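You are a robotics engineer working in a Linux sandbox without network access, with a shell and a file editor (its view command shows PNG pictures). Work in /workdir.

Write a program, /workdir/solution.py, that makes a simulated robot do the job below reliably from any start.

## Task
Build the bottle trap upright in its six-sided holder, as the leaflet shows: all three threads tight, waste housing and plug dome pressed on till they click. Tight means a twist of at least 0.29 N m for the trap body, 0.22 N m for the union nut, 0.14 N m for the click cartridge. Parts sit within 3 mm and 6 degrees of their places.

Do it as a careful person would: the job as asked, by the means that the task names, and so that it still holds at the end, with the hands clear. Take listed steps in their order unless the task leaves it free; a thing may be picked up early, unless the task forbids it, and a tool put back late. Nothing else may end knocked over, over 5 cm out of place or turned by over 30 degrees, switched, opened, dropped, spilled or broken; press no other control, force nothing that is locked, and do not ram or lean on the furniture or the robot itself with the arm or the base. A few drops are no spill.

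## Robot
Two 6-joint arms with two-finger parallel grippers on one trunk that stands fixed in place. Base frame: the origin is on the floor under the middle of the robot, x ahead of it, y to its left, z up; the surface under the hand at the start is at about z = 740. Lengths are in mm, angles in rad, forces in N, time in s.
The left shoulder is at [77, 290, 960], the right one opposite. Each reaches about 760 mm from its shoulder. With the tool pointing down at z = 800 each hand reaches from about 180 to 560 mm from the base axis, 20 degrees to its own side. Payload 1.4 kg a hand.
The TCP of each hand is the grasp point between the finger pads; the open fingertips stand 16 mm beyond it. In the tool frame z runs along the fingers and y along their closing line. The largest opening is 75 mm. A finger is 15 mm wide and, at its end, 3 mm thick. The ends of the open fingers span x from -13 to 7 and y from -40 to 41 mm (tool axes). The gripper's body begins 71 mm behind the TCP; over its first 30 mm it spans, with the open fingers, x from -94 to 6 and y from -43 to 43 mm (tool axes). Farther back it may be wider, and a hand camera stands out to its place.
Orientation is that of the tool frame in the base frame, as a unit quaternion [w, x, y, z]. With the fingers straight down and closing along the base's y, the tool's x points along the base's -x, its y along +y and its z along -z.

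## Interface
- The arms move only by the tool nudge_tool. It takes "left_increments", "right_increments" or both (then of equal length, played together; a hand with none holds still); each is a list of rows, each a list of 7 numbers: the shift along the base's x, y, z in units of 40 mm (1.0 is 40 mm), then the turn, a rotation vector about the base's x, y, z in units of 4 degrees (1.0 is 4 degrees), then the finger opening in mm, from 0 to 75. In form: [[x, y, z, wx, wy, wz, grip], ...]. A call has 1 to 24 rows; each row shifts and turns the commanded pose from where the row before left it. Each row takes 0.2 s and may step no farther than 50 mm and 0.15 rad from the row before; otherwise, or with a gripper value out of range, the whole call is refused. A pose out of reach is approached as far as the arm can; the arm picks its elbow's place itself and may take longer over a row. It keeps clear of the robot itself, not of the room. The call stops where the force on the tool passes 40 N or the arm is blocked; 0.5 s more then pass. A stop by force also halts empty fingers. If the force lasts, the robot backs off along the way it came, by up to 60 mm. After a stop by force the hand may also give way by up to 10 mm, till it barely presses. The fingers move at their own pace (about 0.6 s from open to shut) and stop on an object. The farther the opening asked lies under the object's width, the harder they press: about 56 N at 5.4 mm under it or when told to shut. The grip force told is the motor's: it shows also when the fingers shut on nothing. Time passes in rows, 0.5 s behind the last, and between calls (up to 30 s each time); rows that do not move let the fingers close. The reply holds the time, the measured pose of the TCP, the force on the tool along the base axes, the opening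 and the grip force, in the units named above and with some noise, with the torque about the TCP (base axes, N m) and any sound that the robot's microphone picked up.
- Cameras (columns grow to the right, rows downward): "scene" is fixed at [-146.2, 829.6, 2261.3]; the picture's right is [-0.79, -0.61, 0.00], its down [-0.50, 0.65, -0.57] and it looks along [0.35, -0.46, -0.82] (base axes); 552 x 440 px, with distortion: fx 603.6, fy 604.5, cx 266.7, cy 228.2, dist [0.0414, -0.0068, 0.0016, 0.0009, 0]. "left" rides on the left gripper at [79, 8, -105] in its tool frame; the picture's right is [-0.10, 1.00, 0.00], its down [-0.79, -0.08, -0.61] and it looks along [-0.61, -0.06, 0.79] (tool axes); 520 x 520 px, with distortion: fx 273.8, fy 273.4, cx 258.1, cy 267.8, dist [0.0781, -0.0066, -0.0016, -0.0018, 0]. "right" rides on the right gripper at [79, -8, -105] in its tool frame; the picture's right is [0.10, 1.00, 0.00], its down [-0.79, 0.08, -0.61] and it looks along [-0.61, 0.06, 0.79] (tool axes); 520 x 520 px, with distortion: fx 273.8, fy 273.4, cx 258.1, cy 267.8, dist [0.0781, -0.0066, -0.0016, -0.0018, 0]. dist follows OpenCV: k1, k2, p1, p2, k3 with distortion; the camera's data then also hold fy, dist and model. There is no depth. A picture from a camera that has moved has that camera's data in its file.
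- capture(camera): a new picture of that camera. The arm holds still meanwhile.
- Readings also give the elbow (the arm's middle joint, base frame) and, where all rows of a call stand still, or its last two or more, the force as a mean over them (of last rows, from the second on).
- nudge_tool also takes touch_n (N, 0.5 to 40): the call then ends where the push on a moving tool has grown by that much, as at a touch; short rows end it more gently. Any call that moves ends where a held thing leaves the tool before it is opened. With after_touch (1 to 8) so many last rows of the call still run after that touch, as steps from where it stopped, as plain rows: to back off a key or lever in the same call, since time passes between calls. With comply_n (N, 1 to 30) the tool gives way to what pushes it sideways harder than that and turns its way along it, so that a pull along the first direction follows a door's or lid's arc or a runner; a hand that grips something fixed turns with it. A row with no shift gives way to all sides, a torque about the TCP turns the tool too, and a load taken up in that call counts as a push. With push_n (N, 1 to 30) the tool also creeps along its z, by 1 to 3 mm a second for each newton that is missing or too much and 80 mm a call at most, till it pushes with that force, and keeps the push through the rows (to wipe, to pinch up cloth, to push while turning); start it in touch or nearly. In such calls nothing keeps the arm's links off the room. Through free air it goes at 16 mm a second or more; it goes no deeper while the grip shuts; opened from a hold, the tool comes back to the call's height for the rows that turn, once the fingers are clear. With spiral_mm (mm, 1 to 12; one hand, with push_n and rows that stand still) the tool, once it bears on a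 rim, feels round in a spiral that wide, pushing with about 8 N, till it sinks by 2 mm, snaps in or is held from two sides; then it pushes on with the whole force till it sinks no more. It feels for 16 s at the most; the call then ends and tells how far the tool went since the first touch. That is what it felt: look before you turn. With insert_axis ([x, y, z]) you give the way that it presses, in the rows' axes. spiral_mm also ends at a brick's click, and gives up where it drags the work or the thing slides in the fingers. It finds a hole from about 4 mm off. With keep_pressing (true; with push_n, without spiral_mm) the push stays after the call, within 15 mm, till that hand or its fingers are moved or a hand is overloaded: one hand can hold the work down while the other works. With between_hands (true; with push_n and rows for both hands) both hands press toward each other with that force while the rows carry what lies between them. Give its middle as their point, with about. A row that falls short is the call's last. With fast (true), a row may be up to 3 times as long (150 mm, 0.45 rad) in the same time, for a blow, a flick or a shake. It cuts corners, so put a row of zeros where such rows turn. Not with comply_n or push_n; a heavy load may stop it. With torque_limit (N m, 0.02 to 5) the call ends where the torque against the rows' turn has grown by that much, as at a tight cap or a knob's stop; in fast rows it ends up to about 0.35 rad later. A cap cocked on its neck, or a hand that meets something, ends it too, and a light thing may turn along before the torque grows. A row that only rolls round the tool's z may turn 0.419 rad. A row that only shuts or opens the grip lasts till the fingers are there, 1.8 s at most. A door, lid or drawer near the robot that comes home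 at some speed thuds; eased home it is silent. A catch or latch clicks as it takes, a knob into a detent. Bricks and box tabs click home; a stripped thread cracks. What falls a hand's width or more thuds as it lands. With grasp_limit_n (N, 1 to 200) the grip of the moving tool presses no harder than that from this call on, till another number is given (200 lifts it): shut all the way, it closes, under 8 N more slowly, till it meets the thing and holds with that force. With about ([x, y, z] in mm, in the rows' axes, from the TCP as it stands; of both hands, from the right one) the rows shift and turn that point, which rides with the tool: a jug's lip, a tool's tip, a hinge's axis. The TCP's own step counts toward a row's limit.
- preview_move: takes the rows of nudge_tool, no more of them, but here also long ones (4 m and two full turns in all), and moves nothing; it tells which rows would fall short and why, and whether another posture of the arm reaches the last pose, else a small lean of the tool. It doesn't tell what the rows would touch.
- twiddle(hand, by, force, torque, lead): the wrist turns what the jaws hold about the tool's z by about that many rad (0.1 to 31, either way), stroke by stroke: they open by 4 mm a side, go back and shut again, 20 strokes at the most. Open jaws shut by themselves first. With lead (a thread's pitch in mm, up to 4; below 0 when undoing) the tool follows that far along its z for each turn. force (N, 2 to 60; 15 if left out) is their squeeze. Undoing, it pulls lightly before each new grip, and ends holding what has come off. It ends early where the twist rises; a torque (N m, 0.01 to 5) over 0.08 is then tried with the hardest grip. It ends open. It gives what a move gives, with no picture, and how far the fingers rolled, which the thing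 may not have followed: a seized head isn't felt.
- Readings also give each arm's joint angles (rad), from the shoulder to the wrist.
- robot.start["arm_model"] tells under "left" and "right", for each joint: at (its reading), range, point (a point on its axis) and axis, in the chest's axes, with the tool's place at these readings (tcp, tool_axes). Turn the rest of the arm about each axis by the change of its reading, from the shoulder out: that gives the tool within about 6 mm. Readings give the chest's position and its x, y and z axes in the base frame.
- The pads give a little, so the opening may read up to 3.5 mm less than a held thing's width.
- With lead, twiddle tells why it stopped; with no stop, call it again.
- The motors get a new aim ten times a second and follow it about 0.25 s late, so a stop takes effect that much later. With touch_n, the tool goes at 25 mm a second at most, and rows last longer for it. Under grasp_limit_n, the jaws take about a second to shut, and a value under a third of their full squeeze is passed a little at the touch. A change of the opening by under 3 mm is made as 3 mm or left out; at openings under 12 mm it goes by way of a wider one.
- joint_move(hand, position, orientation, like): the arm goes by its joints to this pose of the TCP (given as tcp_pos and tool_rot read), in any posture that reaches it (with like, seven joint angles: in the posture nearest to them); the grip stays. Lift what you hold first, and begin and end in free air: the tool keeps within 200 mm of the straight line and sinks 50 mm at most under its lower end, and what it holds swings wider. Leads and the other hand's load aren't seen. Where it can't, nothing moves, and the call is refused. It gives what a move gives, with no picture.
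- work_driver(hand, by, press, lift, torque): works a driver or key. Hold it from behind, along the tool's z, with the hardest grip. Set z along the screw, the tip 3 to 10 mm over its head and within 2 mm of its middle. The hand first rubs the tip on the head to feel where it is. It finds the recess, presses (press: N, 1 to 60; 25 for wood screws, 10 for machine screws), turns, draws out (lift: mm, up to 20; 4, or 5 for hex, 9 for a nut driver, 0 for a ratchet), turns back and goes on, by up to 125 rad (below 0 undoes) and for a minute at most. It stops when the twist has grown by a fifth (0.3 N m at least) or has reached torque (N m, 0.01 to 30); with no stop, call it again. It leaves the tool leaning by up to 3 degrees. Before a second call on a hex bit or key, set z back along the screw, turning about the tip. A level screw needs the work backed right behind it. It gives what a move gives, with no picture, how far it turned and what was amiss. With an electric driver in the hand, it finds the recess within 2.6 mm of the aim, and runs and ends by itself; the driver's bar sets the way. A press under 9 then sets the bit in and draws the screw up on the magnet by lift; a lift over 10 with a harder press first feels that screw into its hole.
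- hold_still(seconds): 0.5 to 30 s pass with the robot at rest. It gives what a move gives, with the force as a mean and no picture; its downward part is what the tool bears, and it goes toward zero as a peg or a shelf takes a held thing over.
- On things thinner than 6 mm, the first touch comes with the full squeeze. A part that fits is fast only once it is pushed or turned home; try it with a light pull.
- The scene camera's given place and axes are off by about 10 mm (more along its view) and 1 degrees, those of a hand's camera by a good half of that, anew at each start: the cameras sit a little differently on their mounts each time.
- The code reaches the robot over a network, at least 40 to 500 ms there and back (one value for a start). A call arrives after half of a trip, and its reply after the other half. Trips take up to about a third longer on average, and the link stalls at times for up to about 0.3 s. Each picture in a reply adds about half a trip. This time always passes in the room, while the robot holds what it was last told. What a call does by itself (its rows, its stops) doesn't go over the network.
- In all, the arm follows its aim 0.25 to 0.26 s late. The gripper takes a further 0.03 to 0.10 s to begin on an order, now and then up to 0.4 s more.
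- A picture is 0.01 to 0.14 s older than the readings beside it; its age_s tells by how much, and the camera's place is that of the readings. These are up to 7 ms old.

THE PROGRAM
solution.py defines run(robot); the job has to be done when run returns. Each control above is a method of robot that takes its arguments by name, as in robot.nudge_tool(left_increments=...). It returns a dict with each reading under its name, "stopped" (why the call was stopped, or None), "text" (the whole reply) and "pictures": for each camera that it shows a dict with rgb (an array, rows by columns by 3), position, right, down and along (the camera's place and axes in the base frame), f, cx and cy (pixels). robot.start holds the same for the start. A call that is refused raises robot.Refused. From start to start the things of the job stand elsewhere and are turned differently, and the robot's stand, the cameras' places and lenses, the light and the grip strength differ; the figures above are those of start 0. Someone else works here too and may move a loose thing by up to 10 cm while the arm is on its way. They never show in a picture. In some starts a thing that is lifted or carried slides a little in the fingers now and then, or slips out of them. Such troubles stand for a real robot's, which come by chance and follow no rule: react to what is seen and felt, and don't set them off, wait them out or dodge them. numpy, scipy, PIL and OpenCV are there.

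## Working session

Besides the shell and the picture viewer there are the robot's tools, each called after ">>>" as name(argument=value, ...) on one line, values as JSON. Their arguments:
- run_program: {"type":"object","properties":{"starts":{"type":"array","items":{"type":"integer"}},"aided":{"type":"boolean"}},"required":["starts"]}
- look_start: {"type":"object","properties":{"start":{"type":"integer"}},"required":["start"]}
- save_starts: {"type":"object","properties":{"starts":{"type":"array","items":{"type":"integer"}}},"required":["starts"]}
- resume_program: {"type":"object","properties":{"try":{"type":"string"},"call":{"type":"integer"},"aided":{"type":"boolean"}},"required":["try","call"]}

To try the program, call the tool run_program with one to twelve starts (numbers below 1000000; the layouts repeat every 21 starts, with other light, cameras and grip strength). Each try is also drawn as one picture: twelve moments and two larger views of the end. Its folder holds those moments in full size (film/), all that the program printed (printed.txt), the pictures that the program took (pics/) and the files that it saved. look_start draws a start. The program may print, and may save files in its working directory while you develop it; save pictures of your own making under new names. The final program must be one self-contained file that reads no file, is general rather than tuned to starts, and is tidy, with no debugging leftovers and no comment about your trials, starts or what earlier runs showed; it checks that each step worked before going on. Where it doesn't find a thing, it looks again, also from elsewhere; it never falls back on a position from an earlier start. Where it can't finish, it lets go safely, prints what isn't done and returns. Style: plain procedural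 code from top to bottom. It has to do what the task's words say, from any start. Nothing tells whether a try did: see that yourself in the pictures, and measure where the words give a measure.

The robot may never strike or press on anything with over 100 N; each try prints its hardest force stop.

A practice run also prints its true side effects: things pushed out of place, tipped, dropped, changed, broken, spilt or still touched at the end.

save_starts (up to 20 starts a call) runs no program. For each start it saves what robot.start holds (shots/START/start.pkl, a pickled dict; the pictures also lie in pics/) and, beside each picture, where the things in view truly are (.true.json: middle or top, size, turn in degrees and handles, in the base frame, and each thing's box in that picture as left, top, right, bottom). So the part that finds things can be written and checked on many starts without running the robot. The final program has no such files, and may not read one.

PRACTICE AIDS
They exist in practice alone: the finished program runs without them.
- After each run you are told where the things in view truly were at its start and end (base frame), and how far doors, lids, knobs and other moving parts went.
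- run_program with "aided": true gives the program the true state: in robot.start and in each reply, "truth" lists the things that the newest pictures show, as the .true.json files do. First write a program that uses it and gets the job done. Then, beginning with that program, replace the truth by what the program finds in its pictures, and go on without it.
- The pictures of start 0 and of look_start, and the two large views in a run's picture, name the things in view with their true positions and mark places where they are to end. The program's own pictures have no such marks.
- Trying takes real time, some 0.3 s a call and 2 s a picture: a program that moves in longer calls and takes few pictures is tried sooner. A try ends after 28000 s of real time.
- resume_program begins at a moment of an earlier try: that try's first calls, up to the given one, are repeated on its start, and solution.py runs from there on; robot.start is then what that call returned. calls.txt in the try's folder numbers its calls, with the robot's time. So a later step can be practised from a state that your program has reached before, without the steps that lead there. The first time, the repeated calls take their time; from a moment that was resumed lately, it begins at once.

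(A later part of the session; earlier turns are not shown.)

```bash
cd /workdir/dev && cat src/50_fixed.py src/55_world.py src/60_cal.py
```

```text
# ---------------------------------------------------------------- the holder and the rack

def rectangle(x0, x1, y0, y1):
    return np.array([[x0, y0], [x1, y0], [x1, y1], [x0, y1]], float)


def hexagon(flats):
    return np.array([level(k * np.pi / 3)[:2] for k in range(6)]) * flats / np.sqrt(3)


def across_flats(points):
    return 2 * np.abs(points[..., :2] @ np.array([level(np.pi / 6 + k * np.pi / 3)[:2] for k in range(3)]).T).max(-1)


def prism_edges(corners, low, high, eye, spacing=6.0, rim_only=False):
    """Points and directions along the level edges of a prism that show from the eye; clockwise corners make a hole."""
    points, tangents = [], []
    for a, b in zip(corners, np.roll(corners, -1, 0)):
        way = np.r_[unit(b - a), 0]
        facing = np.cross(way, UP) @ unit(eye - np.r_[(a + b) / 2, high])
        if rim_only:
            heights = [low if facing > 0 else high]
        else:
            heights = [high] if facing < 0 else [low, high] if facing > 0.25 else []
        for z in heights:
            for u in np.linspace(0.08, 0.92, max(int(norm(b - a) / spacing), 2)):
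                points.append([*(a + u * (b - a)), z])
                tangents.append(way)
    return np.reshape(points, (-1, 3)), np.reshape(tangents, (-1, 3))


def circle_edges(centre, radius, count):
    ways = np.array([level(a) for a in np.arange(count) * 2 * np.pi / count])
    return centre + radius * ways, np.cross(UP, ways)


def unhidden(curves, eye, solid, length):
    """Joins curves and keeps the points from which the way to the eye misses the solid."""
    points, tangents = (np.concatenate(c) for c in zip(*curves))
    ways = points[:, None] + np.arange(1.2, length, 1.2)[None, :, None] * unit(eye - points)[:, None]
    free = ~solid(ways).any(1)
    return points[free], tangents[free]


def holder_solid(points):
    flats = across_flats(points)
    return (flats > 46.3) & (flats < 72) & (points[..., 2] > 6) & (points[..., 2] < 18)


def holder_rim(eye):
    return unhidden([prism_edges(rectangle(-50, 50, -70, 70), 0.9, 6.2, eye, rim_only=True)], eye, holder_solid, 50)


def holder_outline(eye):
    curves = [prism_edges(rectangle(-49.9, 49.9, -70, 70), 0.9, 6.2, eye, 9), prism_edges(hexagon(72.2), 6.2, 19, eye),
              prism_edges(hexagon(45.8)[::-1], 6.2, 19, eye)]
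    curves += [circle_edges([*c, 6.6], 3.3, 8) for c in rectangle(-38, 38, -58, 58)]
    return unhidden(curves, eye, holder_solid, 50)


def bush_solid(points):
    return (norm(points[..., :2] - BUSH[:2]) < 13) & (points[..., 2] < BUSH[2] - 0.5)


def rack_rim(eye):
    return unhidden([prism_edges(rectangle(-40, 40, -120, 120), 0.9, 6.2, eye, rim_only=True)], eye, bush_solid, 60)


def rack_outline(eye):
    curves = [prism_edges(rectangle(-39.8, 39.8, -120.1, 120.1), 0.9, 6.2, eye, 9)]
    curves += [prism_edges(rectangle(x - 3, x + 3, -75.2, 110.3), 14, 14, eye, 9, True) for x in (-9, 9)]
    curves += [circle_edges([30.8 * s, 110 * s, 6.6], 3.3, 8) for s in (1, -1)]
    curves += [circle_edges(BUSH, 13, 14), circle_edges(BUSH, 4.2, 8)]
    return unhidden(curves, eye, bush_solid, 60)


def wood_and_table(view):
    """For each pixel, +1 where it looks like wood and -1 where it looks like the table."""
    light, redness, yellowness = np.moveaxis(cv2.GaussianBlur(view.planes, (0, 0), 0.8), 2, 0)
    wood = (redness > 0.13 * light) & (yellowness > 0.13 * light)
    table = redness < -0.05 * light
    return (wood.astype(np.float32) - table) * (view.hidden == 0)


def find_plates(views, plates, near, within, yaws):
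    """The best place on the table for a set of wooden plates (middle, half size), and how well it matches."""
    cell = 5.0
    span = cell * (max((norm(np.array(middle)) + norm(np.array(half))) // cell for middle, half in plates) + 6)
    grid = np.arange(-within - span, within + span + 1, cell)
    points = np.stack(np.broadcast_arrays(near[0] + grid[:, None], near[1] + grid[None], TABLE + 6), -1)
    plan = np.clip(sum(sample(wood_and_table(v), pixels(v, points)) for v in views), -1, 1)
    offsets = np.stack(np.meshgrid(*[np.arange(-span, span + 1, cell)] * 2, indexing="ij"), -1)
    best = -1.0, None
    for yaw in yaws:
        beyond = np.min([(np.abs(offsets @ rz(yaw)[:2, :2] - middle) - half).max(-1) for middle, half in plates], 0)
        inside, around = beyond < -3, (beyond > 4) & (beyond < 22)
        pattern = (inside / inside.sum() - around / around.sum()).astype(np.float32) / 2
        _, match, _, (j, i) = cv2.minMaxLoc(cv2.matchTemplate(plan, pattern, cv2.TM_CCORR))
        if match > best[0]:
            best = match, (np.array([near[0] - within + cell * i, near[1] - within + cell * j, TABLE]), rz(yaw))
    return best


def find_workplace(views):
    """Finds holder and rack roughly; tells how well they match."""
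    plates = [([0, 0], PLATES["holder"][0]), (RACK_FROM_HOLDER[:2], PLATES["rack"][0])]
    match, pose = find_plates(views, plates, [450, 0], 550, np.arange(-120, 121, 3) * DEG)
    S.first_guess = pose
    S.fixed = {"holder": pose, "rack": (place(pose, RACK_FROM_HOLDER), pose[1]), "leaflet": (place(pose, [175, 0, 0]), pose[1])}
    return match


def sight_plate(view, name, within):
    """The holder's or rack's pose as this picture shows it, or None."""
    half, rim, outline = PLATES[name]
    pose = S.fixed[name]
    if within > 10:
        yaws = bearing(pose[1][:, 0]) + np.arange(-9, 10, 3) * DEG
        match, pose = find_plates([view], [([0, 0], half)], pose[0], within, yaws)
        if match < 0.4:
            return None
    spread = [25] * 3 + [4 * DEG] * 3
    fit = fit_pose([view], rim, pose, spread, (14, 10, 7, 5, 3, 2)[0 if within > 10 else 2:], np.array([0, -0.8, -0.6]))
    fit = fit_pose([view], outline, fit.pose, spread, (3, 2, 1.5, 1.5), centre=pose)
    return fit if fit.support > 0.5 and fit.count > 60 else None


PLATES = {"holder": ([50, 70], holder_rim, holder_outline), "rack": ([40, 120], rack_rim, rack_outline)}
RACK_FROM_HOLDER = np.array([-55.0, -250.0, 0.0])
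BUSH = np.array([0.0, -102.2, 27.1])
HOLDER_TOP = 19.0
# ---------------------------------------------------------------- what stands on the table

FIXED_BLOCKS = {"holder": [([0, 0, 3], [50, 70, 3.5]), ([0, 0, 10], [41, 36, 9])],
                "rack": [([0, 0, 3], [40, 120, 3.5]), ([0, 17.5, 10], [12, 93, 4]), ([0, -102, 14], [13, 13, 13])]}
LEAFLET_LEAN = 0.35


def part_blocks(name, pose):
    """Cylinders that cover a part."""
    blocks = []
    for piece in shifted(PARTS[name].pieces, pose):
        for (r0, z0, _), (r1, z1, _) in zip(piece.profile, np.roll(piece.profile, -1, 0)):
            if z1 > z0 + 1.5:
                blocks.append(((place(piece.pose, [0, 0, (z0 + z1) / 2]), piece.pose[1]), [max(r0, r1)] * 2 + [(z1 - z0) / 2], True))
    return blocks


def obstacles(but=()):
    """Blocks that cover everything the arms could hit, but for the named things."""
    blocks = [((np.array([0, 0, 885.0]), np.eye(3)), [145, 420, 20], False)]
    for name, pose in S.fixed.items():
        if name == "leaflet":
            blocks.append((compose(pose, ([57, 0, 130], ry(LEAFLET_LEAN))), [10, 215, 145], False))
        elif name not in but:
            blocks += [((place(pose, middle), pose[1]), half, False) for middle, half in FIXED_BLOCKS[name]]
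    for name, pose in S.places.items():
        if name not in but:
            blocks += part_blocks(name, pose)
    return blocks


def part_balls(name, pose):
    """Balls that roughly cover a part."""
    balls = []
    for (middle, axes), (radius, _, half), _ in part_blocks(name, pose):
        size = min(radius, max(half, 4))
        rim = [(radius - size) * level(a) for a in np.arange(8) * np.pi / 4]
        balls += [[*(middle + axes @ (at + [0, 0, z])), size] for at in rim for z in {size - half, 0, half - size} if z == 0 or half > size]
    return np.array(balls)
# ---------------------------------------------------------------- learning the arms' errors

# The holder's place and turn, the rack's against it, and how each seems to lean in pictures.
WORLD_SPREAD = np.r_[40, 40, 4 * DEG, 2, 2, 0.3 * DEG, [0.7 * DEG] * 4]


def begin(robot):
    S.robot, S.read, S.gap, S.fixed, S.places, S.sightings, S.mounts = robot, {}, {}, {}, {}, [], {}
    note(robot.start)
    S.command = dict(S.read)
    S.grip = {hand: 75.0 for hand in SIDE}
    S.load = {hand: np.zeros((0, 4)) for hand in SIDE}
    S.errors = {hand: ERROR_USUAL.copy() for hand in SIDE}
    S.world = np.zeros(len(WORLD_SPREAD))


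def measure_mount(views):
    """Finds how a hand's camera sits on its mount from the fingers' outline in its pictures."""
    hand = views[0].hand
    lens, points, tangents = mount(hand), [], []
    for side in (1, -1):
        corners = (FINGER + [0, views[0].gap / 2, 0]) * [1, side, 1] - lens[0]
        for a, b, count in zip(corners, corners[1:], (8, 8, 4, 2, 10, 12)):
            points += [a + (b - a) * (k + 0.5) / count for k in range(count)]
            tangents += [side * unit(a - b)] * count
    bare = [SimpleNamespace(lens=v.lens, planes=v.planes, hidden=0 * v.hidden, hand=None, pose=(np.zeros(3), lens[1])) for v in views]
    fit = fit_pose(bare, lambda eye: (np.array(points), np.array(tangents)), (np.zeros(3), np.eye(3)), [12] * 3 + [DEG] * 3,
                   (30, 22, 15, 10, 7, 5, 3, 2, 1.5), np.array([1.0, 0, 0]))
    if fit.support > 0.7:
        error = -np.r_[fit.pose[0], turn_vector(fit.pose[1])]
        S.mounts[hand] = error, whitener(fit.information / len(views), 0.1, 0.03 * DEG)
        if not S.sightings:
            S.errors[hand][MOUNT] = error


def whitener(information, shift_floor, turn_floor):
    """The matrix that scales a pose's misses by how well a fit has told them."""
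    spread = 2 * np.linalg.inv(information + np.diag([1e-3] * 3 + [1] * 3)) + np.diag([shift_floor ** 2] * 3 + [turn_floor ** 2] * 3)
    return np.linalg.cholesky(np.linalg.inv(spread)).T


def plate_poses(world):
    holder = S.first_guess[0] + [*world[:2], 0], rz(world[2]) @ S.first_guess[1]
    return {"holder": holder, "rack": compose(holder, (RACK_FROM_HOLDER + [*world[3:5], 0], rz(world[5])))}


def sighting_misses(hand, values):
    """How far the plates, as a hand has seen them, lie from where these errors and this world would put them."""
    errors, world = values[:len(ERROR_USUAL)], values[len(ERROR_USUAL):]
    plates, lens = plate_poses(world), mount(hand, errors)
    leans = {"holder": turn([*world[6:8], 0]), "rack": turn([*world[8:10], 0])}
    misses = [S.mounts[hand][1] @ (errors[MOUNT] - S.mounts[hand][0])] if hand in S.mounts else [np.zeros(6)]
    for seen in S.sightings:
        if seen.hand == hand:
            at, R = plates[seen.name]
            lens_pose = compose(real_pose(hand, seen.q, errors, seen.torques), lens)
            at, R = compose(seen.lens_pose, compose(invert(lens_pose), (at, leans[seen.name] @ R)))
            misses.append(seen.scale @ np.r_[at - seen.pose[0], cv2.Rodrigues(R @ seen.pose[1].T)[0][:, 0]])
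    return np.concatenate(misses)


def update_errors():
    """One robust least-squares step for both arms' errors and the plates' places."""
    count = len(ERROR_USUAL)
    spread = np.r_[ERROR_SPREAD, ERROR_SPREAD, WORLD_SPREAD]
    usual = np.r_[ERROR_USUAL, ERROR_USUAL, 0 * WORLD_SPREAD]
    values = np.r_[S.errors["left"], S.errors["right"], S.world]
    misses, slopes = [], []
    for k, hand in enumerate(SIDE):
        own = np.r_[k * count:(k + 1) * count, 2 * count:len(values)]
        misses.append(sighting_misses(hand, values[own]))
        slopes.append(np.zeros((len(misses[-1]), len(values))))
        for column, nudge in zip(own, 1e-3 * np.diag(spread[own])):
            slopes[-1][:, column] = (sighting_misses(hand, values[own] + nudge) - misses[-1]) / 1e-3
    misses, J = np.concatenate(misses), np.vstack(slopes)
    trust = np.ones(len(misses))
    for _ in range(5):
        step = -np.linalg.solve(J.T @ (J * trust[:, None]) + np.eye(len(values)), J.T @ (trust * misses) + (values - usual) / spread)
        trust = np.repeat(1 / (1 + ((misses + J @ step).reshape(-1, 6) ** 2).sum(1) / 25), 6)
    values = values + step * spread
    S.errors = {"left": values[:count], "right": values[count:2 * count]}
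    S.world = values[2 * count:]
    S.fixed.update(plate_poses(S.world))


def learn_from(view):
    """Adds what a hand's picture shows of holder and rack to what is known of the arm."""
    known = sum(seen.hand == view.hand for seen in S.sightings)
    q = inverse(view.hand, view.read, loose=True)
    count = len(S.sightings)
    for name in PLATES:
        fit = sight_plate(view, name, 90 if known < 2 else 40 if known < 8 else 10)
        if fit:
            S.sightings.append(SimpleNamespace(hand=view.hand, name=name, q=q, torques=weight_torques(view.hand, q), lens_pose=view.pose,
                                               pose=fit.pose, scale=whitener(fit.information, 0.3, 0.3 * DEG)))
    if len(S.sightings) > count:
        update_errors()
        locate_view(view)


def viewpoint(hand, target, R, distance, spot=(0.0, -0.4)):
    """The tool's pose from which the target shows at a spot of the picture's free half."""
    lens, axes = mount(hand, S.errors[hand])
    return target - distance * R @ axes @ unit(np.array([*spot, 1])) - R @ lens, R


def calibrate(hand, count=12):
    """Looks at holder and rack from many postures; gives the pictures."""
    random, postures, views = np.random.default_rng(1), [], []
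    for k in range(count):
        choices, room = [], room_for(hand)
        for _ in range(600):
            target = S.fixed["holder" if random.random() < 0.8 else "rack"][0]
            R = tool(bearing(target - shoulder(hand)) + random.uniform(-1.3, 1.3), random.uniform(-0.4, 1.0)) @ rz(random.normal() * 0.3)
            pose = viewpoint(hand, target, R, random.uniform(210, 420), (random.uniform(-0.3, 0.3), random.uniform(-0.55, -0.35)))
            if slack(hand, pose) > 0.1 and pose[0][2] > TABLE + (200 if k < 2 else 160) and room(pose) > 45:
                q = inverse(hand, pose)
                choices.append((min([norm(q - seen) for seen in postures], default=-norm(q - inverse(hand, aim(hand), True))), q, pose))
            if len(choices) > 25:
                break
        choices.sort(key=lambda choice: choice[0])
        if choices:
            _, q, pose = choices[len(choices) // 3 if 0 < k < 3 else -1]
            postures.append(q)
            travel(hand, pose)
            views.append(look(hand))
            if k < 2:
                measure_mount(views)
                locate_view(views[-1])
            learn_from(views[-1])
    measure_mount(views)
    update_errors()
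    return views
```

```bash
cd /workdir/dev && cat src/70_grasp.py src/75_handle.py src/85_screw.py
```

```text
# ---------------------------------------------------------------- choosing grasps

PAD = np.array([-2.0, 0.0, 8.0])  # the point of the finger pads that is put on a part's axis


def grasp(name, zone, heading, tilt):
    """The tool's pose in a part's frame."""
    R = tool(heading, tilt)
    dip = max((R @ (PAD - corner))[2] for corner in FINGER[2:5] * [1, 0, 1])
    _, height, aside = PARTS[name].grips[zone]
    return np.array([0, 0, height + dip]) - R @ PAD + aside * R[:, 1], R


def opening_for(name, zone):
    return min(PARTS[name].grips[zone][0] + 18, 75)


def standing(pose):
    return pose[1][2, 2] > 0.9


def backed(pose, distance=50.0):
    """The pose from which the hand comes in to this one."""
    return pose[0] - distance * unit(pose[1][:, 2] - 0.4 * UP), pose[1]


def grasps(name, pose):
    """Ways to hold a part that rests at this pose: (zone, heading, tilt) in its own frame."""
    if standing(pose):
        headings = np.arange(0, 360, 15) * DEG
        zones = [zone for zone, grip in enumerate(PARTS[name].grips) if zone == 0 or grip[2]]
        return [(zone, heading, tilt * DEG) for zone in zones for heading in headings for tilt in (0, 12, 22, 30, 37, 43, 48, 52, 56, 61)]
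    below = bearing(-pose[1][2])
    return [(zone, below + slope * DEG + (tilt < 0) * np.pi, tilt * DEG) for zone in range(len(PARTS[name].grips))
            for slope in (0, -12, 12, -24, 24) for tilt in (*range(38, 143, 8), *range(-142, -37, 8))]


def merit(hand, pose, balls, nearest, least=0.8):
    """How comfortably a hand gets to a pose and away again; zero where it can't."""
    ease = min(slack(hand, pose), 0.3)
    if ease < 0.03 or slack(hand, backed(pose)) < 0.03:
        return 0.0
    room = min(nearest(arm_balls(hand, at, balls)) for at in (pose, backed(pose, 20), backed(pose)))
    return 0.0 if room < least else ease ** 0.5 * min(room, 6) ** 0.3 * (1.3 - abs(pose[1][2, 1]))


def pick_options(name, pose):
    """The grasps that can be made on a resting part: (merit, hand, (zone, heading, tilt))."""
    nearest, itself = surroundings(obstacles([name])), surroundings(part_blocks(name, (np.zeros(3), np.eye(3))), False)
    options = []
    for hand in SIDE:
        for zone, (width, _, aside) in enumerate(PARTS[name].grips):
            balls, shut = hand_balls(hand, opening_for(name, zone)), hand_balls(hand, width + 3)
            for way in (way for way in grasps(name, pose) if way[0] == zone):
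                hold = grasp(name, *way)
                worth = merit(hand, compose(pose, hold), balls, nearest)
                if worth and (aside or itself(np.c_[place(hold, shut[:, :3]), shut[:, 3]]) > 0):
                    options.append((worth, hand, way))
    return options


def seat_pose(name, yaw=0.0, above=0.0):
    return compose(S.fixed["holder"], ([0, 0, PARTS[name].seat + above], rz(yaw)))


def seat_options(name, hand, way, nearest):
    """The best turn about the upright for bringing a part in this grasp to its seat: (merit, yaw)."""
    zone, heading, tilt = way
    hold, balls = grasp(name, *way), hand_balls(hand, PARTS[name].grips[zone][0] + 10)
    outward = bearing(S.fixed["holder"][0] - shoulder(hand)) - bearing(S.fixed["holder"][1][:, 0]) - heading
    yaws = np.arange(6) * 60 * DEG if name == "cup" else outward + np.array([0, -20, 20, -45, 45, -70, 70]) * DEG
    best = 0.0, 0.0
    for yaw in yaws:
        worth = merit(hand, compose(seat_pose(name, yaw, rise(name) + 5 if PARTS[name].grips[zone][2] else 0), hold), balls, nearest)
        if worth and slack(hand, compose(seat_pose(name, yaw, rise(name) + 25), hold)) > 0.05:
            best = max(best, (worth * (1.2 + np.cos(yaw - outward)), yaw))
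    return best


def rise(name):
    """How far above its seat a part is clear of those before it."""
    before = list(PARTS)[:list(PARTS).index(name)]
    return max([19] + [PARTS[other].seat + PARTS[other].height for other in before]) - PARTS[name].seat


def plan_direct(name, pose):
    """The best way to take a part from its place straight to its seat: (merit, hand, way, yaw), or None."""
    nearest = surroundings(obstacles([name, "holder"] if name == "cup" else [name]))
    seats, plans = {}, []
    for worth, hand, way in pick_options(name, pose):
        if (way[0] == 0 or PARTS[name].grips[way[0]][2]) and -50 * DEG < way[2] < 92 * DEG:
            key = hand, way[0], way[2], round(wrap(way[1], 60 * DEG), 2) if name == "cup" else 0
            if key not in seats:
                seats[key] = way[1], *seat_options(name, hand, way, nearest)
            heading, at_seat, yaw = seats[key]
            lean = 1 - 0.6 * abs(way[2] - (12 if PARTS[name].grips[way[0]][2] else 30) * DEG)
            straight = 2 + np.cos(bearing(compose(pose, grasp(name, *way))[1][:, 1]) - bearing(pose[0] - shoulder(hand)) - np.pi / 2)
            plans.append((worth * at_seat * lean * straight, hand, way, yaw + heading - way[1]))
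    best = max(plans, default=None)
    return best if best and best[0] > 0 else None
# ---------------------------------------------------------------- taking and bringing parts

def spread_in(axes, shifts, turns):
    """The covariance of a pose that may stray by so much along and about some axes."""
    both = np.kron(np.eye(2), axes)
    return both @ np.diag(np.r_[shifts, np.array(turns) * DEG] ** 2) @ both.T


def steer(hand, goal, step=5.0):
    """Goes straight to a pose, allowing for how far the tool now trails its command."""
    (at, R), command = here(hand), aim(hand)
    return go_straight(hand, (command[0] + goal[0] - at, goal[1] @ R.T @ command[1]), step)


def settle(hand, goal, within=(0.5, 0.5, 0.8), tries=6):
    """Corrects the command till the readings say that the tool is at the goal."""
    for _ in range(tries):
        (at, R), command = here(hand), aim(hand)
        if norm((goal[0] - at) / within) < 1:
            break
        follow(hand, [(command[0] + 0.6 * (goal[0] - at), turn(0.4 * turn_vector(goal[1] @ R.T)) @ command[1])])


def see_resting(view, name, pose, within):
    """Finds a part on the table near a pose."""
    free = name in ("cup", "body", "cartridge")
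    turns = [0.3, 0.3, 8 if free else 0.01] if standing(pose) else [3, 3, 8]
    starts = [(pose[0], pose[1] @ rz(a * DEG)) for a in ((0, -20, 20, -10, 10, 30) if name == "cup" and within > 4 else (0,))]
    fits = [locate([view], part_outline(name), start, spread_in(np.eye(3), [within, within, 1.5], turns), within) for start in starts]
    return max(fits, key=lambda fit: fit.support)


def see_held(view, name):
    """Finds a part between the fingers: where it should be, unless it clearly has slid."""
    pose, outline = compose(view.tool, S.hold[view.hand]), part_outline(name)
    loose = 3 if PARTS[name].grips[0][2] else 0.3
    kept = locate([view], outline, pose, spread_in(view.tool[1], [0.7, loose / 3, 0.7], [loose / 2, loose / 2, loose / 2]), 2)
    slid = [locate([view], outline, (pose[0] + shift, turn(angle * view.tool[1][:, 1]) @ pose[1]),
                   spread_in(view.tool[1], [5, loose, 5], [loose, 5, loose]), 9)
            for angle in np.array([0, -7, 7]) * DEG
            for shift in [(turn(angle * view.tool[1][:, 1]) - np.eye(3)) @ (pose[0] - place(view.tool, PAD))]]
    best = max(slid, key=lambda fit: fit.support)
    return best if best.support > kept.support + 0.08 else kept


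def top_of(name):
    return PARTS[name].height if name in PARTS else HOLDER_TOP


def tower():
    return [("holder", S.fixed["holder"])] + [(name, S.places[name]) for name in S.built]


def register(view, others):
    """Corrects a picture's camera by where it shows the tower, past other parts; gives the correction."""
    firm = [entry for entry in tower() if entry[0] not in ("tube", "washer", "cartridge", *dict(others))]
    top = place(firm[-1][1], top_of(firm[-1][0]) * UP)

    def outline(eye):
        curves = []
        for name, at in firm[-4:]:
            screens = [entry for entry in {**dict(tower()[1:]), **dict(others)}.items() if entry[0] != name]
            points, tangents = part_outline(name, screens, at, spacing=4)(place(invert(at), eye + top))
            curves.append((place(at, points) - top, tangents @ at[1].T))
        return [np.vstack(c) for c in zip(*curves)]

    fit = locate([view], outline, (top, np.eye(3)), [3] * 3 + [0.4 * DEG] * 3, 6)
    shift = top - fit.pose[0] if fit.support > 0.35 and fit.count > 20 else np.zeros(3)
    view.pose, view.tool = (view.pose[0] + shift, view.pose[1]), (view.tool[0] + shift, view.tool[1])
    return shift


def see_in_tower(views, name, pose, anchor, others, within, lean):
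    """Finds a part at the tower; the fit is for the point at the height anchor on its axis."""
    spread = spread_in(pose[1], [within / 2] * 3, [lean, lean, 3 if name in ("holder", "cup", "body") else 0.01])
    screens = [entry for entry in {**dict(tower()[1:]), **dict(others)}.items() if entry[0] != name]
    fit = locate(views, part_outline(name, screens, pose, anchor), (place(pose, anchor * UP), pose[1]), spread, within)
    fit.point, fit.pose = fit.pose[0], (place(fit.pose, -anchor * UP), fit.pose[1])
    return fit


def watch(hand, target, worker):
    """Takes a hand to where its camera sees a target from the side of the other hand, which goes through the worker poses."""
    other = OTHER[hand]
    its_balls = np.vstack([arm_balls(other, pose, hand_balls(other, 75)) for pose in worker])
    its_sight = bearing(target - place(worker[0], mount(other)[0]))
    nearest, balls, choices = surroundings(obstacles()), hand_balls(hand, S.gap[hand]), []
    for heading in np.arange(0, 360, 10) * DEG:
        for distance, tilt in ((190, 52), (220, 52), (220, 64), (260, 52), (260, 64), (320, 52), (320, 64), (400, 52)):
            pose = viewpoint(hand, target, tool(heading, tilt * DEG), distance, (0, -0.3))
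            if slack(hand, pose) > 0.08:
                own = arm_balls(hand, pose, balls)
                sight = np.linspace(place(pose, mount(hand)[0]), target, 12)[:-3]
                apart = (cdist(own[:, :3], its_balls[:, :3]) - its_balls[:, 3] - own[:, 3:]).min()
                if apart > 30 and nearest(own) > 20 and (cdist(sight, its_balls[:, :3]) - its_balls[:, 3]).min() > 10:
                    choices.append((abs(np.sin(heading - its_sight)) / distance * min(slack(hand, pose), 0.3) ** 0.2, pose))
    for _, pose in sorted(choices, key=lambda choice: -choice[0])[:3]:
        if find_way(hand, inverse(hand, S.command[hand], True), motor_joints(hand, pose)):
            travel(hand, pose)
            return True
    return False


def look_at_tower(hand, watched, others):
    """Pictures of the tower from a hand and from the other one, if it watches, and how the first had to be corrected."""
    views = [look(hand)] + [look(OTHER[hand]) for _ in range(watched)]
    for view in views[1:]:
        hide_hand(view, hand, S.fixed["holder"][0])
    return views, [register(view, others) for view in views][0]


def line_up(name, hand, yaw, watched):
    """Measures how the held part stands over the one that it goes on.

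    Gives the tool's pose at which the part's foot is level with that one's top, and true over it.
    """
    mate = PARTS[name].mate
    base, carried, goal = dict(tower())[mate], None, None
    for trial in range(4):
        pose = compose(here(hand), carried or S.hold[hand])
        views, shift = look_at_tower(hand, watched, [(name, pose)])
        pose = pose if carried else (pose[0] + shift, pose[1])
        lower = see_in_tower(views, mate, base, top_of(mate), [(name, pose)], *((1.5, 0.5) if carried or mate != "tube" else (5, 2)))
        upper = see_in_tower(views, name, pose, 0, [(mate, lower.pose)], *((1.5, 0.5) if carried else (5, 1.0)))
        if min(lower.support, upper.support) < 0.3:
            raise Trouble(f"the {name} doesn't show over the {mate}")
        base, carried, before = lower.pose, compose(invert(here(hand)), upper.pose), goal
        R = base[1] @ rz(yaw) if name == "cup" else swing(upper.pose[1][:, 2], base[1][:, 2] if mate == "tube" else UP) @ upper.pose[1]
        goal = compose((lower.point, R), invert(carried))
        if before and norm(place(goal, carried[0]) - place(before, carried[0])) < 0.7:
            break
        above = goal[0] + (10 - trial) * R[:, 2], goal[1]
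        steer(hand, above)
        settle(hand, above, (1, 1, 2))
    return goal, R[:, 2]


def lower(hand, start, axis, depth, free=0.0):
    """Lowers the tool along an axis, steering it for the first free mm; gives how far it got."""
    done, sag = 0.0, (aim(hand)[0] - here(hand)[0]) @ axis
    top = aim(hand)[0] @ axis + (start[0] - here(hand)[0]) @ axis
    while done < depth + 2.5:
        at, R = aim(hand)
        miss = start[0] - here(hand)[0]
        aside = 0.6 * (miss - (miss @ axis) * axis) * (done <= free)
        done += 5 if free + 6 < done < depth - 8 or done < free - 8 else 2.5
        reply = follow(hand, [(at + aside + (top - done - at @ axis) * axis, R)])
        if (here(hand)[0] - aim(hand)[0]) @ axis + sag > 3.8 or reply["stopped"]:
            break
    return (start[0] - here(hand)[0]) @ axis
# ---------------------------------------------------------------- screwing

def stroke_pose(name, foot, heading, tilt):
    return compose((foot, np.eye(3)), grasp(name, 0, heading, tilt))


def plan_strokes(name, foot):
    """The hand, lean and first and last heading for the longest strokes round a part."""
    nearest, plans = surroundings(obstacles([name])), []
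    for hand in SIDE:
        balls = hand_balls(hand, opening_for(name, 0))
        headings = bearing(foot - shoulder(hand)) + np.arange(-110, 111, 5) * DEG
        for tilt in (0, 12, 22, 30, 37, 45, 52, 60, 68, 76):
            run = 0
            for heading in headings:
                pose = stroke_pose(name, foot, heading, tilt * DEG)
                fine = min(slack(hand, pose), slack(hand, backed(pose, 30)) + 0.04) > 0.1 and nearest(arm_balls(hand, pose, balls)) > -0.5
                run = run + 1 if fine else 0
                plans.append((min(run, 27) + 0.05 * run - 0.15 * abs(tilt - 22), hand, tilt * DEG, heading, run - 1))
    _, hand, tilt, first, steps = max(plans)
    if steps < 5:
        raise Trouble(f"no room to turn the {name}")
    spare = max(steps - 26, 0) * 2.5 * DEG
    return hand, tilt, first - spare, first - steps * 5 * DEG + spare
```

```bash
cd /workdir/dev && cat xcommon.py e5.py dbg.py dv.py ms.py build.sh g1.py
```

```text
import pickle, time
SHORT={'trap cup':'cup','cup seal':'seal','trap body':'body','dip tube':'tube','cone washer':'washer','union nut':'nut','waste housing':'housing','basin gasket':'gasket','waste strainer':'strainer','click cartridge':'cartridge','plug dome':'dome'}
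TRUTH={}
class Spy:
    def __init__(s,r,n=0): s.r=r; s.start=r.start; s.take(r.start); s.n=n
    def take(s,reply):
        for t in reply.get('truth') or []:
            if t['name'] in SHORT: TRUTH[SHORT[t['name']]]=t
        return reply
    def __getattr__(s,n):
        def call(**k):
            s.n+=1; return s.take(getattr(s.r,n)(**k))
        return call
def checkpoint(**more):
    save_state('state_%d.pkl'%S.robot.n,**more); print('CHECKPOINT',S.robot.n,'t',S.reply['time'])
def restore(robot,run,n):
    more=resume(robot,run,'state_%d.pkl'%n); S.robot.n=n; return more
def snap(cam,c=None,r=50,tag=''):
    v=look(cam); c=v.tool[0] if c is None else np.array(c,float); k=len(SHOTS); SHOTS.append((v,k)); v.marks=[]; v.snap=(c,r,tag); return v
def truth_places():
    for n,t in TRUTH.items():
        S.places[n]=(np.array([*t['centre'][:2],max(t['foot_top_z'][0],740) if n!='cartridge' else 715.]),np.eye(3))
def save_state(f='state.pkl',**more):
    pickle.dump(({k:v for k,v in vars(S).items() if k not in('robot',)},TRUTH,more),open(f,'wb'))
def truth_pose(n,t):
    c=np.array(t['centre'],float); R=rz(t['yaw']*DEG)
    if t['tilt']>45:
        if n=='body': R=R@rx(np.pi/2+.04)@rz(-0.25); return c-R@[8.5,0,36]+[0,0,0],R
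        R=R@rx(np.pi/2); return c-R@[0,0,29],R
    if n=='cup': R=R@rz(np.pi/6)
    return np.array([*c[:2],t['foot_top_z'][0]]),R
def truth_places(shift=np.zeros(3)):
    for n,t in TRUTH.items(): p=truth_pose(n,t); S.places[n]=(p[0]+shift,p[1])
np.set_printoptions(precision=2,suppress=True,linewidth=170)
exec(open('/workdir/dev/dbg.py').read())
SHOTS=[]
_locate=locate
def locate(views,outline,pose,spread,within=5.0):
    f=_locate(views,outline,pose,spread,within)
    for view in views:
        P=trace(view,outline,f.pose)[0]
        if not hasattr(view,'marks'): view.marks=[]; SHOTS.append((view,len(SHOTS)))
        view.marks.append((f.support,P))
    return f
_sit=see_in_tower
def see_in_tower(views,name,pose,anchor,*a):
    f=_sit(views,name,pose,anchor,*a); print('   see',name,'%.2f/%d'%(f.support,f.count),'moved',f.point-place(pose,anchor*UP),'at',f.point-S.fixed['holder'][0],'lean',f.pose[1][:2,2]/DEG,'| truth',tr(name) if name in TRUTH else ''); return f
_reg=register
def register(view,others):
    s=_reg(view,others); print('   reg',view.hand,s,'%.2f/%d'%(view.marks[-1][0],len(view.marks[-1][1]))); view.marks=[]; return s
def dump_shots():
    for v,k in SHOTS:
        M=[m for m in v.marks if len(m[1])]
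        if hasattr(v,'snap'):
            im=crop_draw(v,v.snap[0],v.snap[1],[m[1] for m in M],size=400); cv2.putText(im,'%d %s '%(k,v.snap[2]),(3,14),0,.5,(255,255,0),1); cv2.imwrite('s%03d.png'%k,im[...,::-1]); continue
        if len(M)>3: M=[max(M,key=lambda m:m[0])]
        if not M: cv2.imwrite('s%03d.png'%k,v.rgb[...,::-1]); continue
        P=np.vstack([m[1] for m in M]); c=(P.min(0)+P.max(0))/2
        im=crop_draw(v,c,max(norm(P-c).max()*1.1,35),[m[1] for m in M],size=400)
        cv2.putText(im,'%d %s '%(k,v.hand[0])+' '.join('%.2f'%m[0] for m in M),(3,14),0,.5,(255,255,0),1); cv2.imwrite('s%03d.png'%k,im[...,::-1])
def report(tag,hand):
    r=S.reply; print('%-10s'%tag,'t%.0f'%r['time'],'at',here(hand)[0],'lag',aim(hand)[0]-here(hand)[0],turn_vector(aim(hand)[1]@here(hand)[1].T)/DEG,'F',r[hand+'_contact_force'],'T',r[hand+'_torque'],'gap',r[hand+'_finger_gap'],r[hand+'_grasp_force'],r['stopped'] or '',extra_text(r))
def extra_text(r): return ' | '.join(l for l in r['text'].split('\n') if not l.startswith(('left_','right_','time','chest','head pan','left joints allow','right joints allow')) and l.strip())
def resume(robot,run,f='state.pkl'):
    d,T,more=pickle.load(open(f'/workdir/runs/{run}/{f}','rb')); vars(S).update(d); TRUTH.update(T); S.robot=Spy(robot); note(robot.start if 'time' in robot.start and 'left_tcp_pos' in robot.start else S.reply); return more
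def start_aided(robot):
    begin(Spy(robot)); S.built=[]; S.hold={}; truth_places()
    for h in SIDE: park(h)
    find_workplace([look('scene')]); truth_places()
    for h in SIDE: calibrate(h); park(h)
    c=np.array(TRUTH['seal']['centre']); truth_places(); print('holder',S.fixed['holder'][0],[S.errors[h][:6]/DEG for h in SIDE])
def x_pick(name,within=14):
    for attempt in range(3):
        _,hand,way,yaw=plan_direct(name,S.places[name]); print('==',name,hand,way[0],np.array(way[1:])/DEG,yaw/DEG)
        hold=grasp(name,*way); pose=S.places[name]
        S.grip[hand]=opening_for(name,way[0]); travel(hand,backed(compose(pose,hold)))
        v=look(hand); f=see_resting(v,name,pose,within); print('seen',f.support,f.count,f.pose[0]-pose[0],turn_vector(f.pose[1]@pose[1].T)/DEG)
        if f.support>0.35: break
        S.places[name]=truth_pose(name,TRUTH[name]); shift_by(hand,[0,0,20])
    pose=f.pose; goal=compose(pose,hold); go_straight(hand,backed(goal,30)); go_straight(hand,goal,10); report('at part',hand); settle(hand,goal); report('settled',hand)
    v=look(hand); f=see_resting(v,name,pose,3); print('seen',f.support,f.count,f.pose[0]-pose[0],turn_vector(f.pose[1]@pose[1].T)/DEG)
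    goal=(compose(f.pose,hold)[0],goal[1]); settle(hand,goal); report('settled',hand)
    at=here(hand); S.hold[hand]=compose(invert(at),f.pose); print('hold err',S.hold[hand][0]-invert(hold)[0])
    S.hold[hand]=(S.hold[hand][0]*[1,0,1]+invert(hold)[0]*[0,1,0],invert(hold)[1])
    set_grip(hand,0,grasp_limit_n=PARTS[name].squeeze); report('closed',hand)
    del S.places[name]; shift_by(hand,[0,0,15],8); go_straight(hand,backed(aim(hand),40)); report('lifted',hand)
    v=look(hand); f=see_held(v,name); h=compose(invert(v.tool),f.pose); print('held',f.support,f.count,h[0]-S.hold[hand][0],turn_vector(h[1]@S.hold[hand][1].T)/DEG); S.hold[hand]=h
    S.load[hand]=part_balls(name,h)
    return hand,way,yaw
def x_hover(name,hand,yaw,gap=13):
    mate=PARTS[name].mate; top=(PARTS[mate].seat if mate in PARTS else 0)+top_of(mate)
    above=max(rise(name),top-PARTS[name].seat)+gap; goal=compose(seat_pose(name,yaw,above),invert(S.hold[hand]))
    travel(hand,(goal[0]+[0,0,14],goal[1])); go_straight(hand,goal,5); report('hover',hand)
    print('watch',watch(OTHER[hand],S.fixed['holder'][0]+top*UP,[goal,(goal[0]-above*UP,goal[1]),backed((goal[0]-above*UP,goal[1]))]),here(OTHER[hand])[0])
def x_release(name,hand,way,yaw):
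    if not PARTS[name].grips[0][2]: go_straight(hand,here(hand))
    set_grip(hand,opening_for(name,way[0]) if not PARTS[name].grips[0][2] else 14); S.load[hand]=np.zeros((0,4)); S.places[name]=seat_pose(name,yaw)
    if name not in S.built: S.built.append(name)
    go_straight(hand,backed(aim(hand)),10); x_check(name,hand)
def x_check(name,hand,within=5):
    views,_=look_at_tower(hand,True,[(name,S.places[name])]); f=see_in_tower(views,name,S.places[name],top_of(name)/2,[],within,2); return f
def tr(n): t=TRUTH[n]; return '%s %s yaw %s tilt %s z %s'%(n,t['centre'][:2],t['yaw'],t['tilt'],t['foot_top_z'])
def x_screw(name,foot,pitch,limit,target,strokes=12,step=5):
    hand,tilt,hi,lo=plan_strokes(name,foot); print('strokes',hand,tilt/DEG,hi/DEG,lo/DEG); op=min(PARTS[name].grips[0][0]+14,75); S.grip[hand]=op
    travel(hand,backed(stroke_pose(name,foot,hi,tilt),30)); v=look(hand)
    tower=[("holder", S.fixed["holder"])] + [(o, S.places[o] if o!=name else (foot,S.places[o][1])) for o in S.built]
    sh=-register(v,[(name,(foot,S.places[name][1]))]); print('shift',sh); foot=foot+sh*[1,1,0.5]
    g=stroke_pose(name,foot,hi,tilt); go_straight(hand,g,8); settle(hand,g); bias=aim(hand)[0]-here(hand)[0]; tot=0
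    for k in range(strokes):
        set_grip(hand,0,grasp_limit_n=200); R0=here(hand)[1]; n=int((hi-lo)/(step*DEG))+1
        r=follow(hand,[stroke_pose(name,foot+bias-[0,0,1+pitch*(hi-a)/6.283],a,tilt) for a in np.linspace(hi,lo,n+1)[1:]],torque_limit=limit)
        t=-turn_vector(here(hand)[1]@R0.T)[2]; tot+=t; foot=foot-[0,0,pitch*t/6.283]
        snap(hand,None,60); print('stroke %.0f tot %.0f'%(t/DEG,tot/DEG),'T',r[hand+'_torque'],'F',r[hand+'_contact_force'],S.gap[hand],tr(name),extra_text(r))
        a=bearing(-aim(hand)[1][:,0]) 
        if r['stopped']:
            checkpoint(hand=hand,tilt=tilt)
            for j in range(40):
                c=aim(hand); Q=rz(-1.5*DEG); r=follow(hand,[(foot+Q@(c[0]-foot),Q@c[1])]); print('  %.1f'%(-turn_vector(here(hand)[1]@R0.T)[2]/DEG),r[hand+'_torque'],S.gap[hand],extra_text(r))
                if r[hand+'_torque'][2]>target or r['stopped'] or 'crack' in r['text']: break
            go_straight(hand,here(hand)); set_grip(hand,op); go_straight(hand,backed(aim(hand)),10); return hand
        set_grip(hand,op); follow(hand,[stroke_pose(name,foot+bias,b,tilt) for b in np.linspace(a,hi,int((hi-a)/0.12)+2)[1:]])
    return hand
def x_step(name,depth,free=0):
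    hand,way,yaw=x_pick(name); print(tr(name)); x_hover(name,hand,yaw); checkpoint(hand=hand,way=way,yaw=yaw)
    goal,axis=line_up(name,hand,yaw,True); start=goal[0]+2*axis,goal[1]; steer(hand,start,3); settle(hand,start); checkpoint(hand=hand,way=way,yaw=yaw,goal=goal,axis=axis)
    if depth:
        d=lower(hand,start,axis,depth+2,free+2)-2; report('down %.1f'%d,hand); look(hand); print(tr(name)); checkpoint(hand=hand,way=way,yaw=yaw,goal=goal,axis=axis)
    return hand,way,yaw
def run(robot):
    try:
        m=restore(robot,'018_start19',307)
        hand,way,yaw=x_step('tube',75); x_release('tube',hand,way,yaw); checkpoint()
    finally: dump_shots()
import pickle
np.set_printoptions(precision=2,suppress=True,linewidth=170)
def montage(ims,n,f):
    H=max(i.shape[0] for i in ims);W=max(i.shape[1] for i in ims)
    M=np.zeros((H*((len(ims)+n-1)//n),W*n,3),np.uint8)
    for j,im in enumerate(ims): M[(j//n)*H:(j//n)*H+im.shape[0],(j%n)*W:(j%n)*W+im.shape[1]]=im
    cv2.imwrite(f,M[...,::-1])
def draw(view,Ps,box=None,z=3,size=None,pad=12,gamma=1,cols=((255,0,255),(0,255,255),(255,255,0))):
    if not isinstance(Ps,list): Ps=[Ps]
    im=view.rgb; uvs=[pixels(view,P) for P in Ps]; uv=np.concatenate(uvs)
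    if gamma!=1: im=(255*(im/255.)**gamma).astype(np.uint8)
    if box is None: box=np.clip(np.r_[uv.min(0)-pad,uv.max(0)+pad].astype(int),0,max(im.shape))
    box=np.array(box)
    if box[2]-box[0]<4 or box[3]-box[1]<4: box=np.array([0,0,520,520])
    if size: z=size/max(box[2]-box[0],box[3]-box[1])
    out=cv2.resize(im[box[1]:box[3],box[0]:box[2]],None,fx=z,fy=z,interpolation=cv2.INTER_CUBIC)
    for k,uv in enumerate(uvs):
        for u in np.clip(uv,-999,999): cv2.circle(out,tuple(int(v) for v in ((u-box[:2]+0.5)*z-0.5)*16),13,cols[k%len(cols)],-1,cv2.LINE_AA,4)
    return out
def outl(view,outline,pose): return place(pose,outline(place(invert(pose),view.pose[0]))[0])
class FakeRobot:
    def __init__(s,st): s.start=st
def load_start(i): return pickle.load(open(f'/workdir/shots/{i}/start.pkl','rb'))
def truth_of(i):
    import json; T={}
    for j in (i%21,i%21+21):
        for c in ('scene','left','right'):
            try:
                for t in json.load(open(f'/workdir/shots/{j}/pics/000_{c}.true.json'))['things']: T[t['name']]=t
            except FileNotFoundError: pass
    return T
def load_state(run):
    d,T,more=pickle.load(open(f'/workdir/runs/{run}/state.pkl','rb')); vars(S).update(d); return T,more
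def crop(view,c,r,size=380,gamma=1,upright=True):
    """picture around a 3D point, turned so that up is up"""
    uv=pixels(view,c); k=r*view.lens['f']/((c-view.pose[0])@view.pose[1][:,2])
    d=pixels(view,c+[0,0,1.])-uv; a=np.degrees(np.arctan2(d[0],-d[1])) if upright else 0
    M=cv2.getRotationMatrix2D(tuple(map(float,uv)),a,size/2/k); M[:,2]+=size/2-uv
    im=view.rgb if gamma==1 else (255*(view.rgb/255.)**gamma).astype(np.uint8)
    return cv2.warpAffine(im,M,(size,size),flags=cv2.INTER_CUBIC),M
def crop_draw(view,c,r,Ps,size=380,gamma=1,cols=((255,0,255),(0,255,255),(255,255,0))):
    im,M=crop(view,c,r,size,gamma)
    for k,P in enumerate(Ps):
        if len(P):
            for u in np.clip(pixels(view,P)@M[:,:2].T+M[:,2],-999,999): cv2.circle(im,tuple(int(x) for x in u*16),12,cols[k%len(cols)],-1,cv2.LINE_AA,4)
    return im
for _f in ('core','dbg'): exec(compile(open(f'/workdir/dev/{_f}.py').read(),f'/workdir/dev/{_f}.py','exec'))
import sys,glob,cv2,numpy as np
fs=[f for r in sys.argv[1].split(',') for f in sorted(glob.glob(f'/workdir/runs/{r}/s[0-9]*.png'))[slice(*map(int,sys.argv[2:4])) if len(sys.argv)>3 else slice(None)]]
ims=[cv2.resize(cv2.imread(f),(380,380),interpolation=cv2.INTER_AREA) for f in fs][:20]; n=4
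while len(ims)%n: ims.append(0*ims[0])
cv2.imwrite('/workdir/dev/a.png',np.vstack([np.hstack(ims[i:i+n]) for i in range(0,len(ims),n)]))
#!/bin/bash
cd /workdir/dev
python3 - "$@" <<'PY'
import glob,sys
core='\n\n\n'.join(open(f).read().strip('\n') for f in sorted(glob.glob('src/*.py')))+'\n'
open('core.py','w').write(core)
open('../solution.py','w').write(core+''.join('\n\n'+open(f).read() for f in sys.argv[1:]))
PY
python3 -c "import ast;ast.parse(open('/workdir/solution.py').read())"
exec(open('dv.py').read()); exec(open('xcommon.py').read())
H={**{k:(520,100,0) for k in (2,4,9,10,11,14,15,19)},7:(520,50,0),**{k:(520,0,0) for k in (0,1,12,17)},6:(520,-50,0),8:(520,-100,0),18:(520,-100,0),5:(520,-300,0),13:(570,-150,0),**{k:(514.2,-228.6,-45) for k in (3,16,20)}}
def setup(i):
    begin(FakeRobot(load_start(i))); TRUTH.clear(); TRUTH.update({SHORT[k]:t for k,t in truth_of(i).items() if k in SHORT}); truth_places()
    P=(np.array([*H[i][:2],740.]),rz(H[i][2]*DEG)); S.fixed={'holder':P,'rack':(place(P,RACK_FROM_HOLDER),P[1]),'leaflet':(place(P,[200,0,0]),P[1])}
if __name__=='__main__':
  for i in range(21):
    setup(i); out=[]; t=time.time()
    for n in PARTS:
        if n not in S.places: continue
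        p=plan_direct(n,S.places[n])
        out.append('%s:%s%d'%(n[:4],p[1][0],round(p[2][2]/DEG)) if p else '%s:--(%d)'%(n[:4].upper(),len(pick_options(n,S.places[n]))))
        S.places[n]=seat_pose(n,-np.pi/2)
    print(i,*out,'%.1fs'%(time.time()-t))
```

```bash
cd /workdir/dev && sed -i 's/307/304/' e5.py && ./build.sh xcommon.py e5.py && ls ../runs/018_start19/*.pkl
```

```text
../runs/018_start19/state_289.pkl
../runs/018_start19/state_304.pkl
../runs/018_start19/state_332.pkl
../runs/018_start19/state_339.pkl
../runs/018_start19/state_344.pkl
```

>>> resume_program(try="018_start19", call=304, aided=true)

```text
start 19: the program ran to its end; ended at 486 s after 44 calls; force stops 0; side effects: none; picture: runs/019_start19/film.png
truly, at the start (base frame, mm): trap cup middle [647.0, 428.0, 769.0], turned 82.0 degrees; cup seal middle [465.0, -67.0, 756.0], turned -90.0 degrees; dip tube middle [522.0, 420.0, 790.0], turned -92.0 degrees; cone washer middle [463.0, -145.0, 758.0], turned -93.0 degrees; basin gasket middle [607.0, -31.0, 744.0], turned -7.0 degrees; waste strainer middle [302.0, -277.0, 751.0], turned 104.0 degrees; trap body middle [423.0, 502.0, 766.0], turned 141.0 degrees; union nut middle [358.0, 261.0, 752.0], turned 175.0 degrees; waste housing middle [365.0, 160.0, 764.0], turned -86.0 degrees; click cartridge middle [410.0, 5.0, 751.0], turned -144.0 degrees; plug dome middle [616.0, -311.0, 751.0], turned 50.0 degrees
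truly, at the end (base frame, mm): trap cup middle [520.0, 100.0, 777.0], turned 27.0 degrees; cup seal middle [521.0, 100.0, 794.0], turned -21.0 degrees; dip tube middle [520.0, 100.0, 874.0], turned -129.0 degrees; cone washer middle [463.0, -145.0, 758.0], turned -93.0 degrees; basin gasket middle [607.0, -31.0, 744.0], turned -7.0 degrees; waste strainer middle [302.0, -277.0, 751.0], turned 104.0 degrees; trap body middle [520.0, 109.0, 832.0], turned 90.0 degrees; union nut middle [358.0, 261.0, 752.0], turned 175.0 degrees; waste housing middle [365.0, 160.0, 764.0], turned -86.0 degrees; click cartridge middle [410.0, 5.0, 751.0], turned -144.0 degrees; plug dome middle [616.0, -311.0, 751.0], turned 50.0 degrees; leaflet middle [813.0, 90.0, 873.0], turned -95.0 degrees
05.  30.] -127.97949334957399
seen 0.4264000248538373 136 [ 5.64 -3.46 -0.59] [-0.06 -0.03  0.  ]
at part    t441 at [520.42 416.23 830.98] lag [ 1.58 -0.89 -1.28] [-0.35 -0.02  0.85] F [-0.9, -0.5, 0.4] T [-0.06, 0.02, -0.04] gap 50.0 0.2  
settled    t442 at [522.2  415.6  830.06] lag [ 0.74 -0.79 -1.14] [-0.51 -0.01  0.82] F [1.7, 0.9, 1.0] T [-0.01, 0.03, -0.04] gap 50.0 0.0  
seen 0.4234548333388903 136 [ 1.24  0.06 -1.49] [ 0.07 -0.04  0.  ]
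settled    t444 at [523.37 415.49 828.73] lag [ 0.39 -1.07 -1.26] [-0.25  0.04  0.58] F [-3.6, -1.1, -0.5] T [0.04, -0.03, -0.03] gap 50.0 0.1  
hold err [ 0.43 -0.04  0.35]
closed     t446 at [523.27 415.49 828.53] lag [ 0.49 -1.07 -1.07] [-0.25  0.05  0.58] F [0.5, 0.5, 2.0] T [-0.06, 0.07, 0.0] gap 30.5 29.2  
lifted     t449 at [508.97 411.12 879.99] lag [ 0.48 -0.01 -0.34] [-0.14 -0.17  0.73] F [3.4, 0.4, -1.6] T [0.01, -0.1, -0.01] gap 30.5 29.5  
held 0.5259330022490056 136 [1.22 0.02 0.56] [-0.   -0.04  0.  ]
tube [507.0, 415.0] yaw -92.0 tilt 0 z [790.0, 890.0]
hover      t454 at [518.61  99.24 971.22] lag [ 0.52 -0.5   1.18] [-0.27 -0.34  0.75] F [4.6, -2.3, 0.3] T [0.04, 0.02, 0.03] gap 30.5 29.8  
watch True [472.67  10.44 912.69]
CHECKPOINT 319 t 459.2
   reg left [-0.92 -1.63  0.49] 0.71/167
   reg right [-0.25 -0.48  0.22] 0.66/228
   see body 0.72/395 moved [ 0.09  0.02 -0.16] at [  0.09   0.02 127.34] lean [0.45 0.3 ] | truth body [520.0, 108.0] yaw 90.0 tilt 0 z [796.0, 868.0]
   see tube 0.57/224 moved [-1.17  0.57  0.64] at [ -3.16   0.18 140.3 ] lean [ 0.45 -0.25] | truth tube [517.0, 99.0] yaw -129.0 tilt 1 z [881.0, 982.0]
   reg left [-0.92 -1.9   0.52] 0.73/161
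   reg right [-0.23 -0.48  0.2 ] 0.65/228
   see body 0.73/390 moved [ 0.05  0.05 -0.02] at [  0.14   0.07 127.32] lean [0.57 0.4 ] | truth body [520.0, 108.0] yaw 90.0 tilt 0 z [796.0, 868.0]
   see tube 0.58/223 moved [-0.12 -0.44  0.07] at [  0.47   0.16 137.42] lean [-0.11 -0.08] | truth tube [520.0, 100.0] yaw -129.0 tilt 1 z [878.0, 979.0]
CHECKPOINT 329 t 468.1
down 46.0  t480 at [524.    98.46 912.04] lag [-1.96  0.77 -6.77] [0.2  0.93 0.48] F [2.7, -1.1, 8.8] T [0.03, 0.13, 0.04] gap 30.5 29.7  
tube [523.0, 99.0] yaw -129.0 tilt 1 z [824.0, 925.0]
CHECKPOINT 343 t 480.5
   reg left [-0.87 -2.24  0.51] 0.73/226
   reg right [ 0.15 -0.49  0.  ] 0.65/221
   see tube 0.49/150 moved [0.12 0.22 0.36] at [  0.12   0.22 132.36] lean [0.05 0.19] | truth tube [520.0, 100.0] yaw -129.0 tilt 0 z [824.0, 924.0]
CHECKPOINT 348 t 485.0
```

```bash
cd /workdir/dev && python3 ms.py 019_start19
```

```text
(no output)
```

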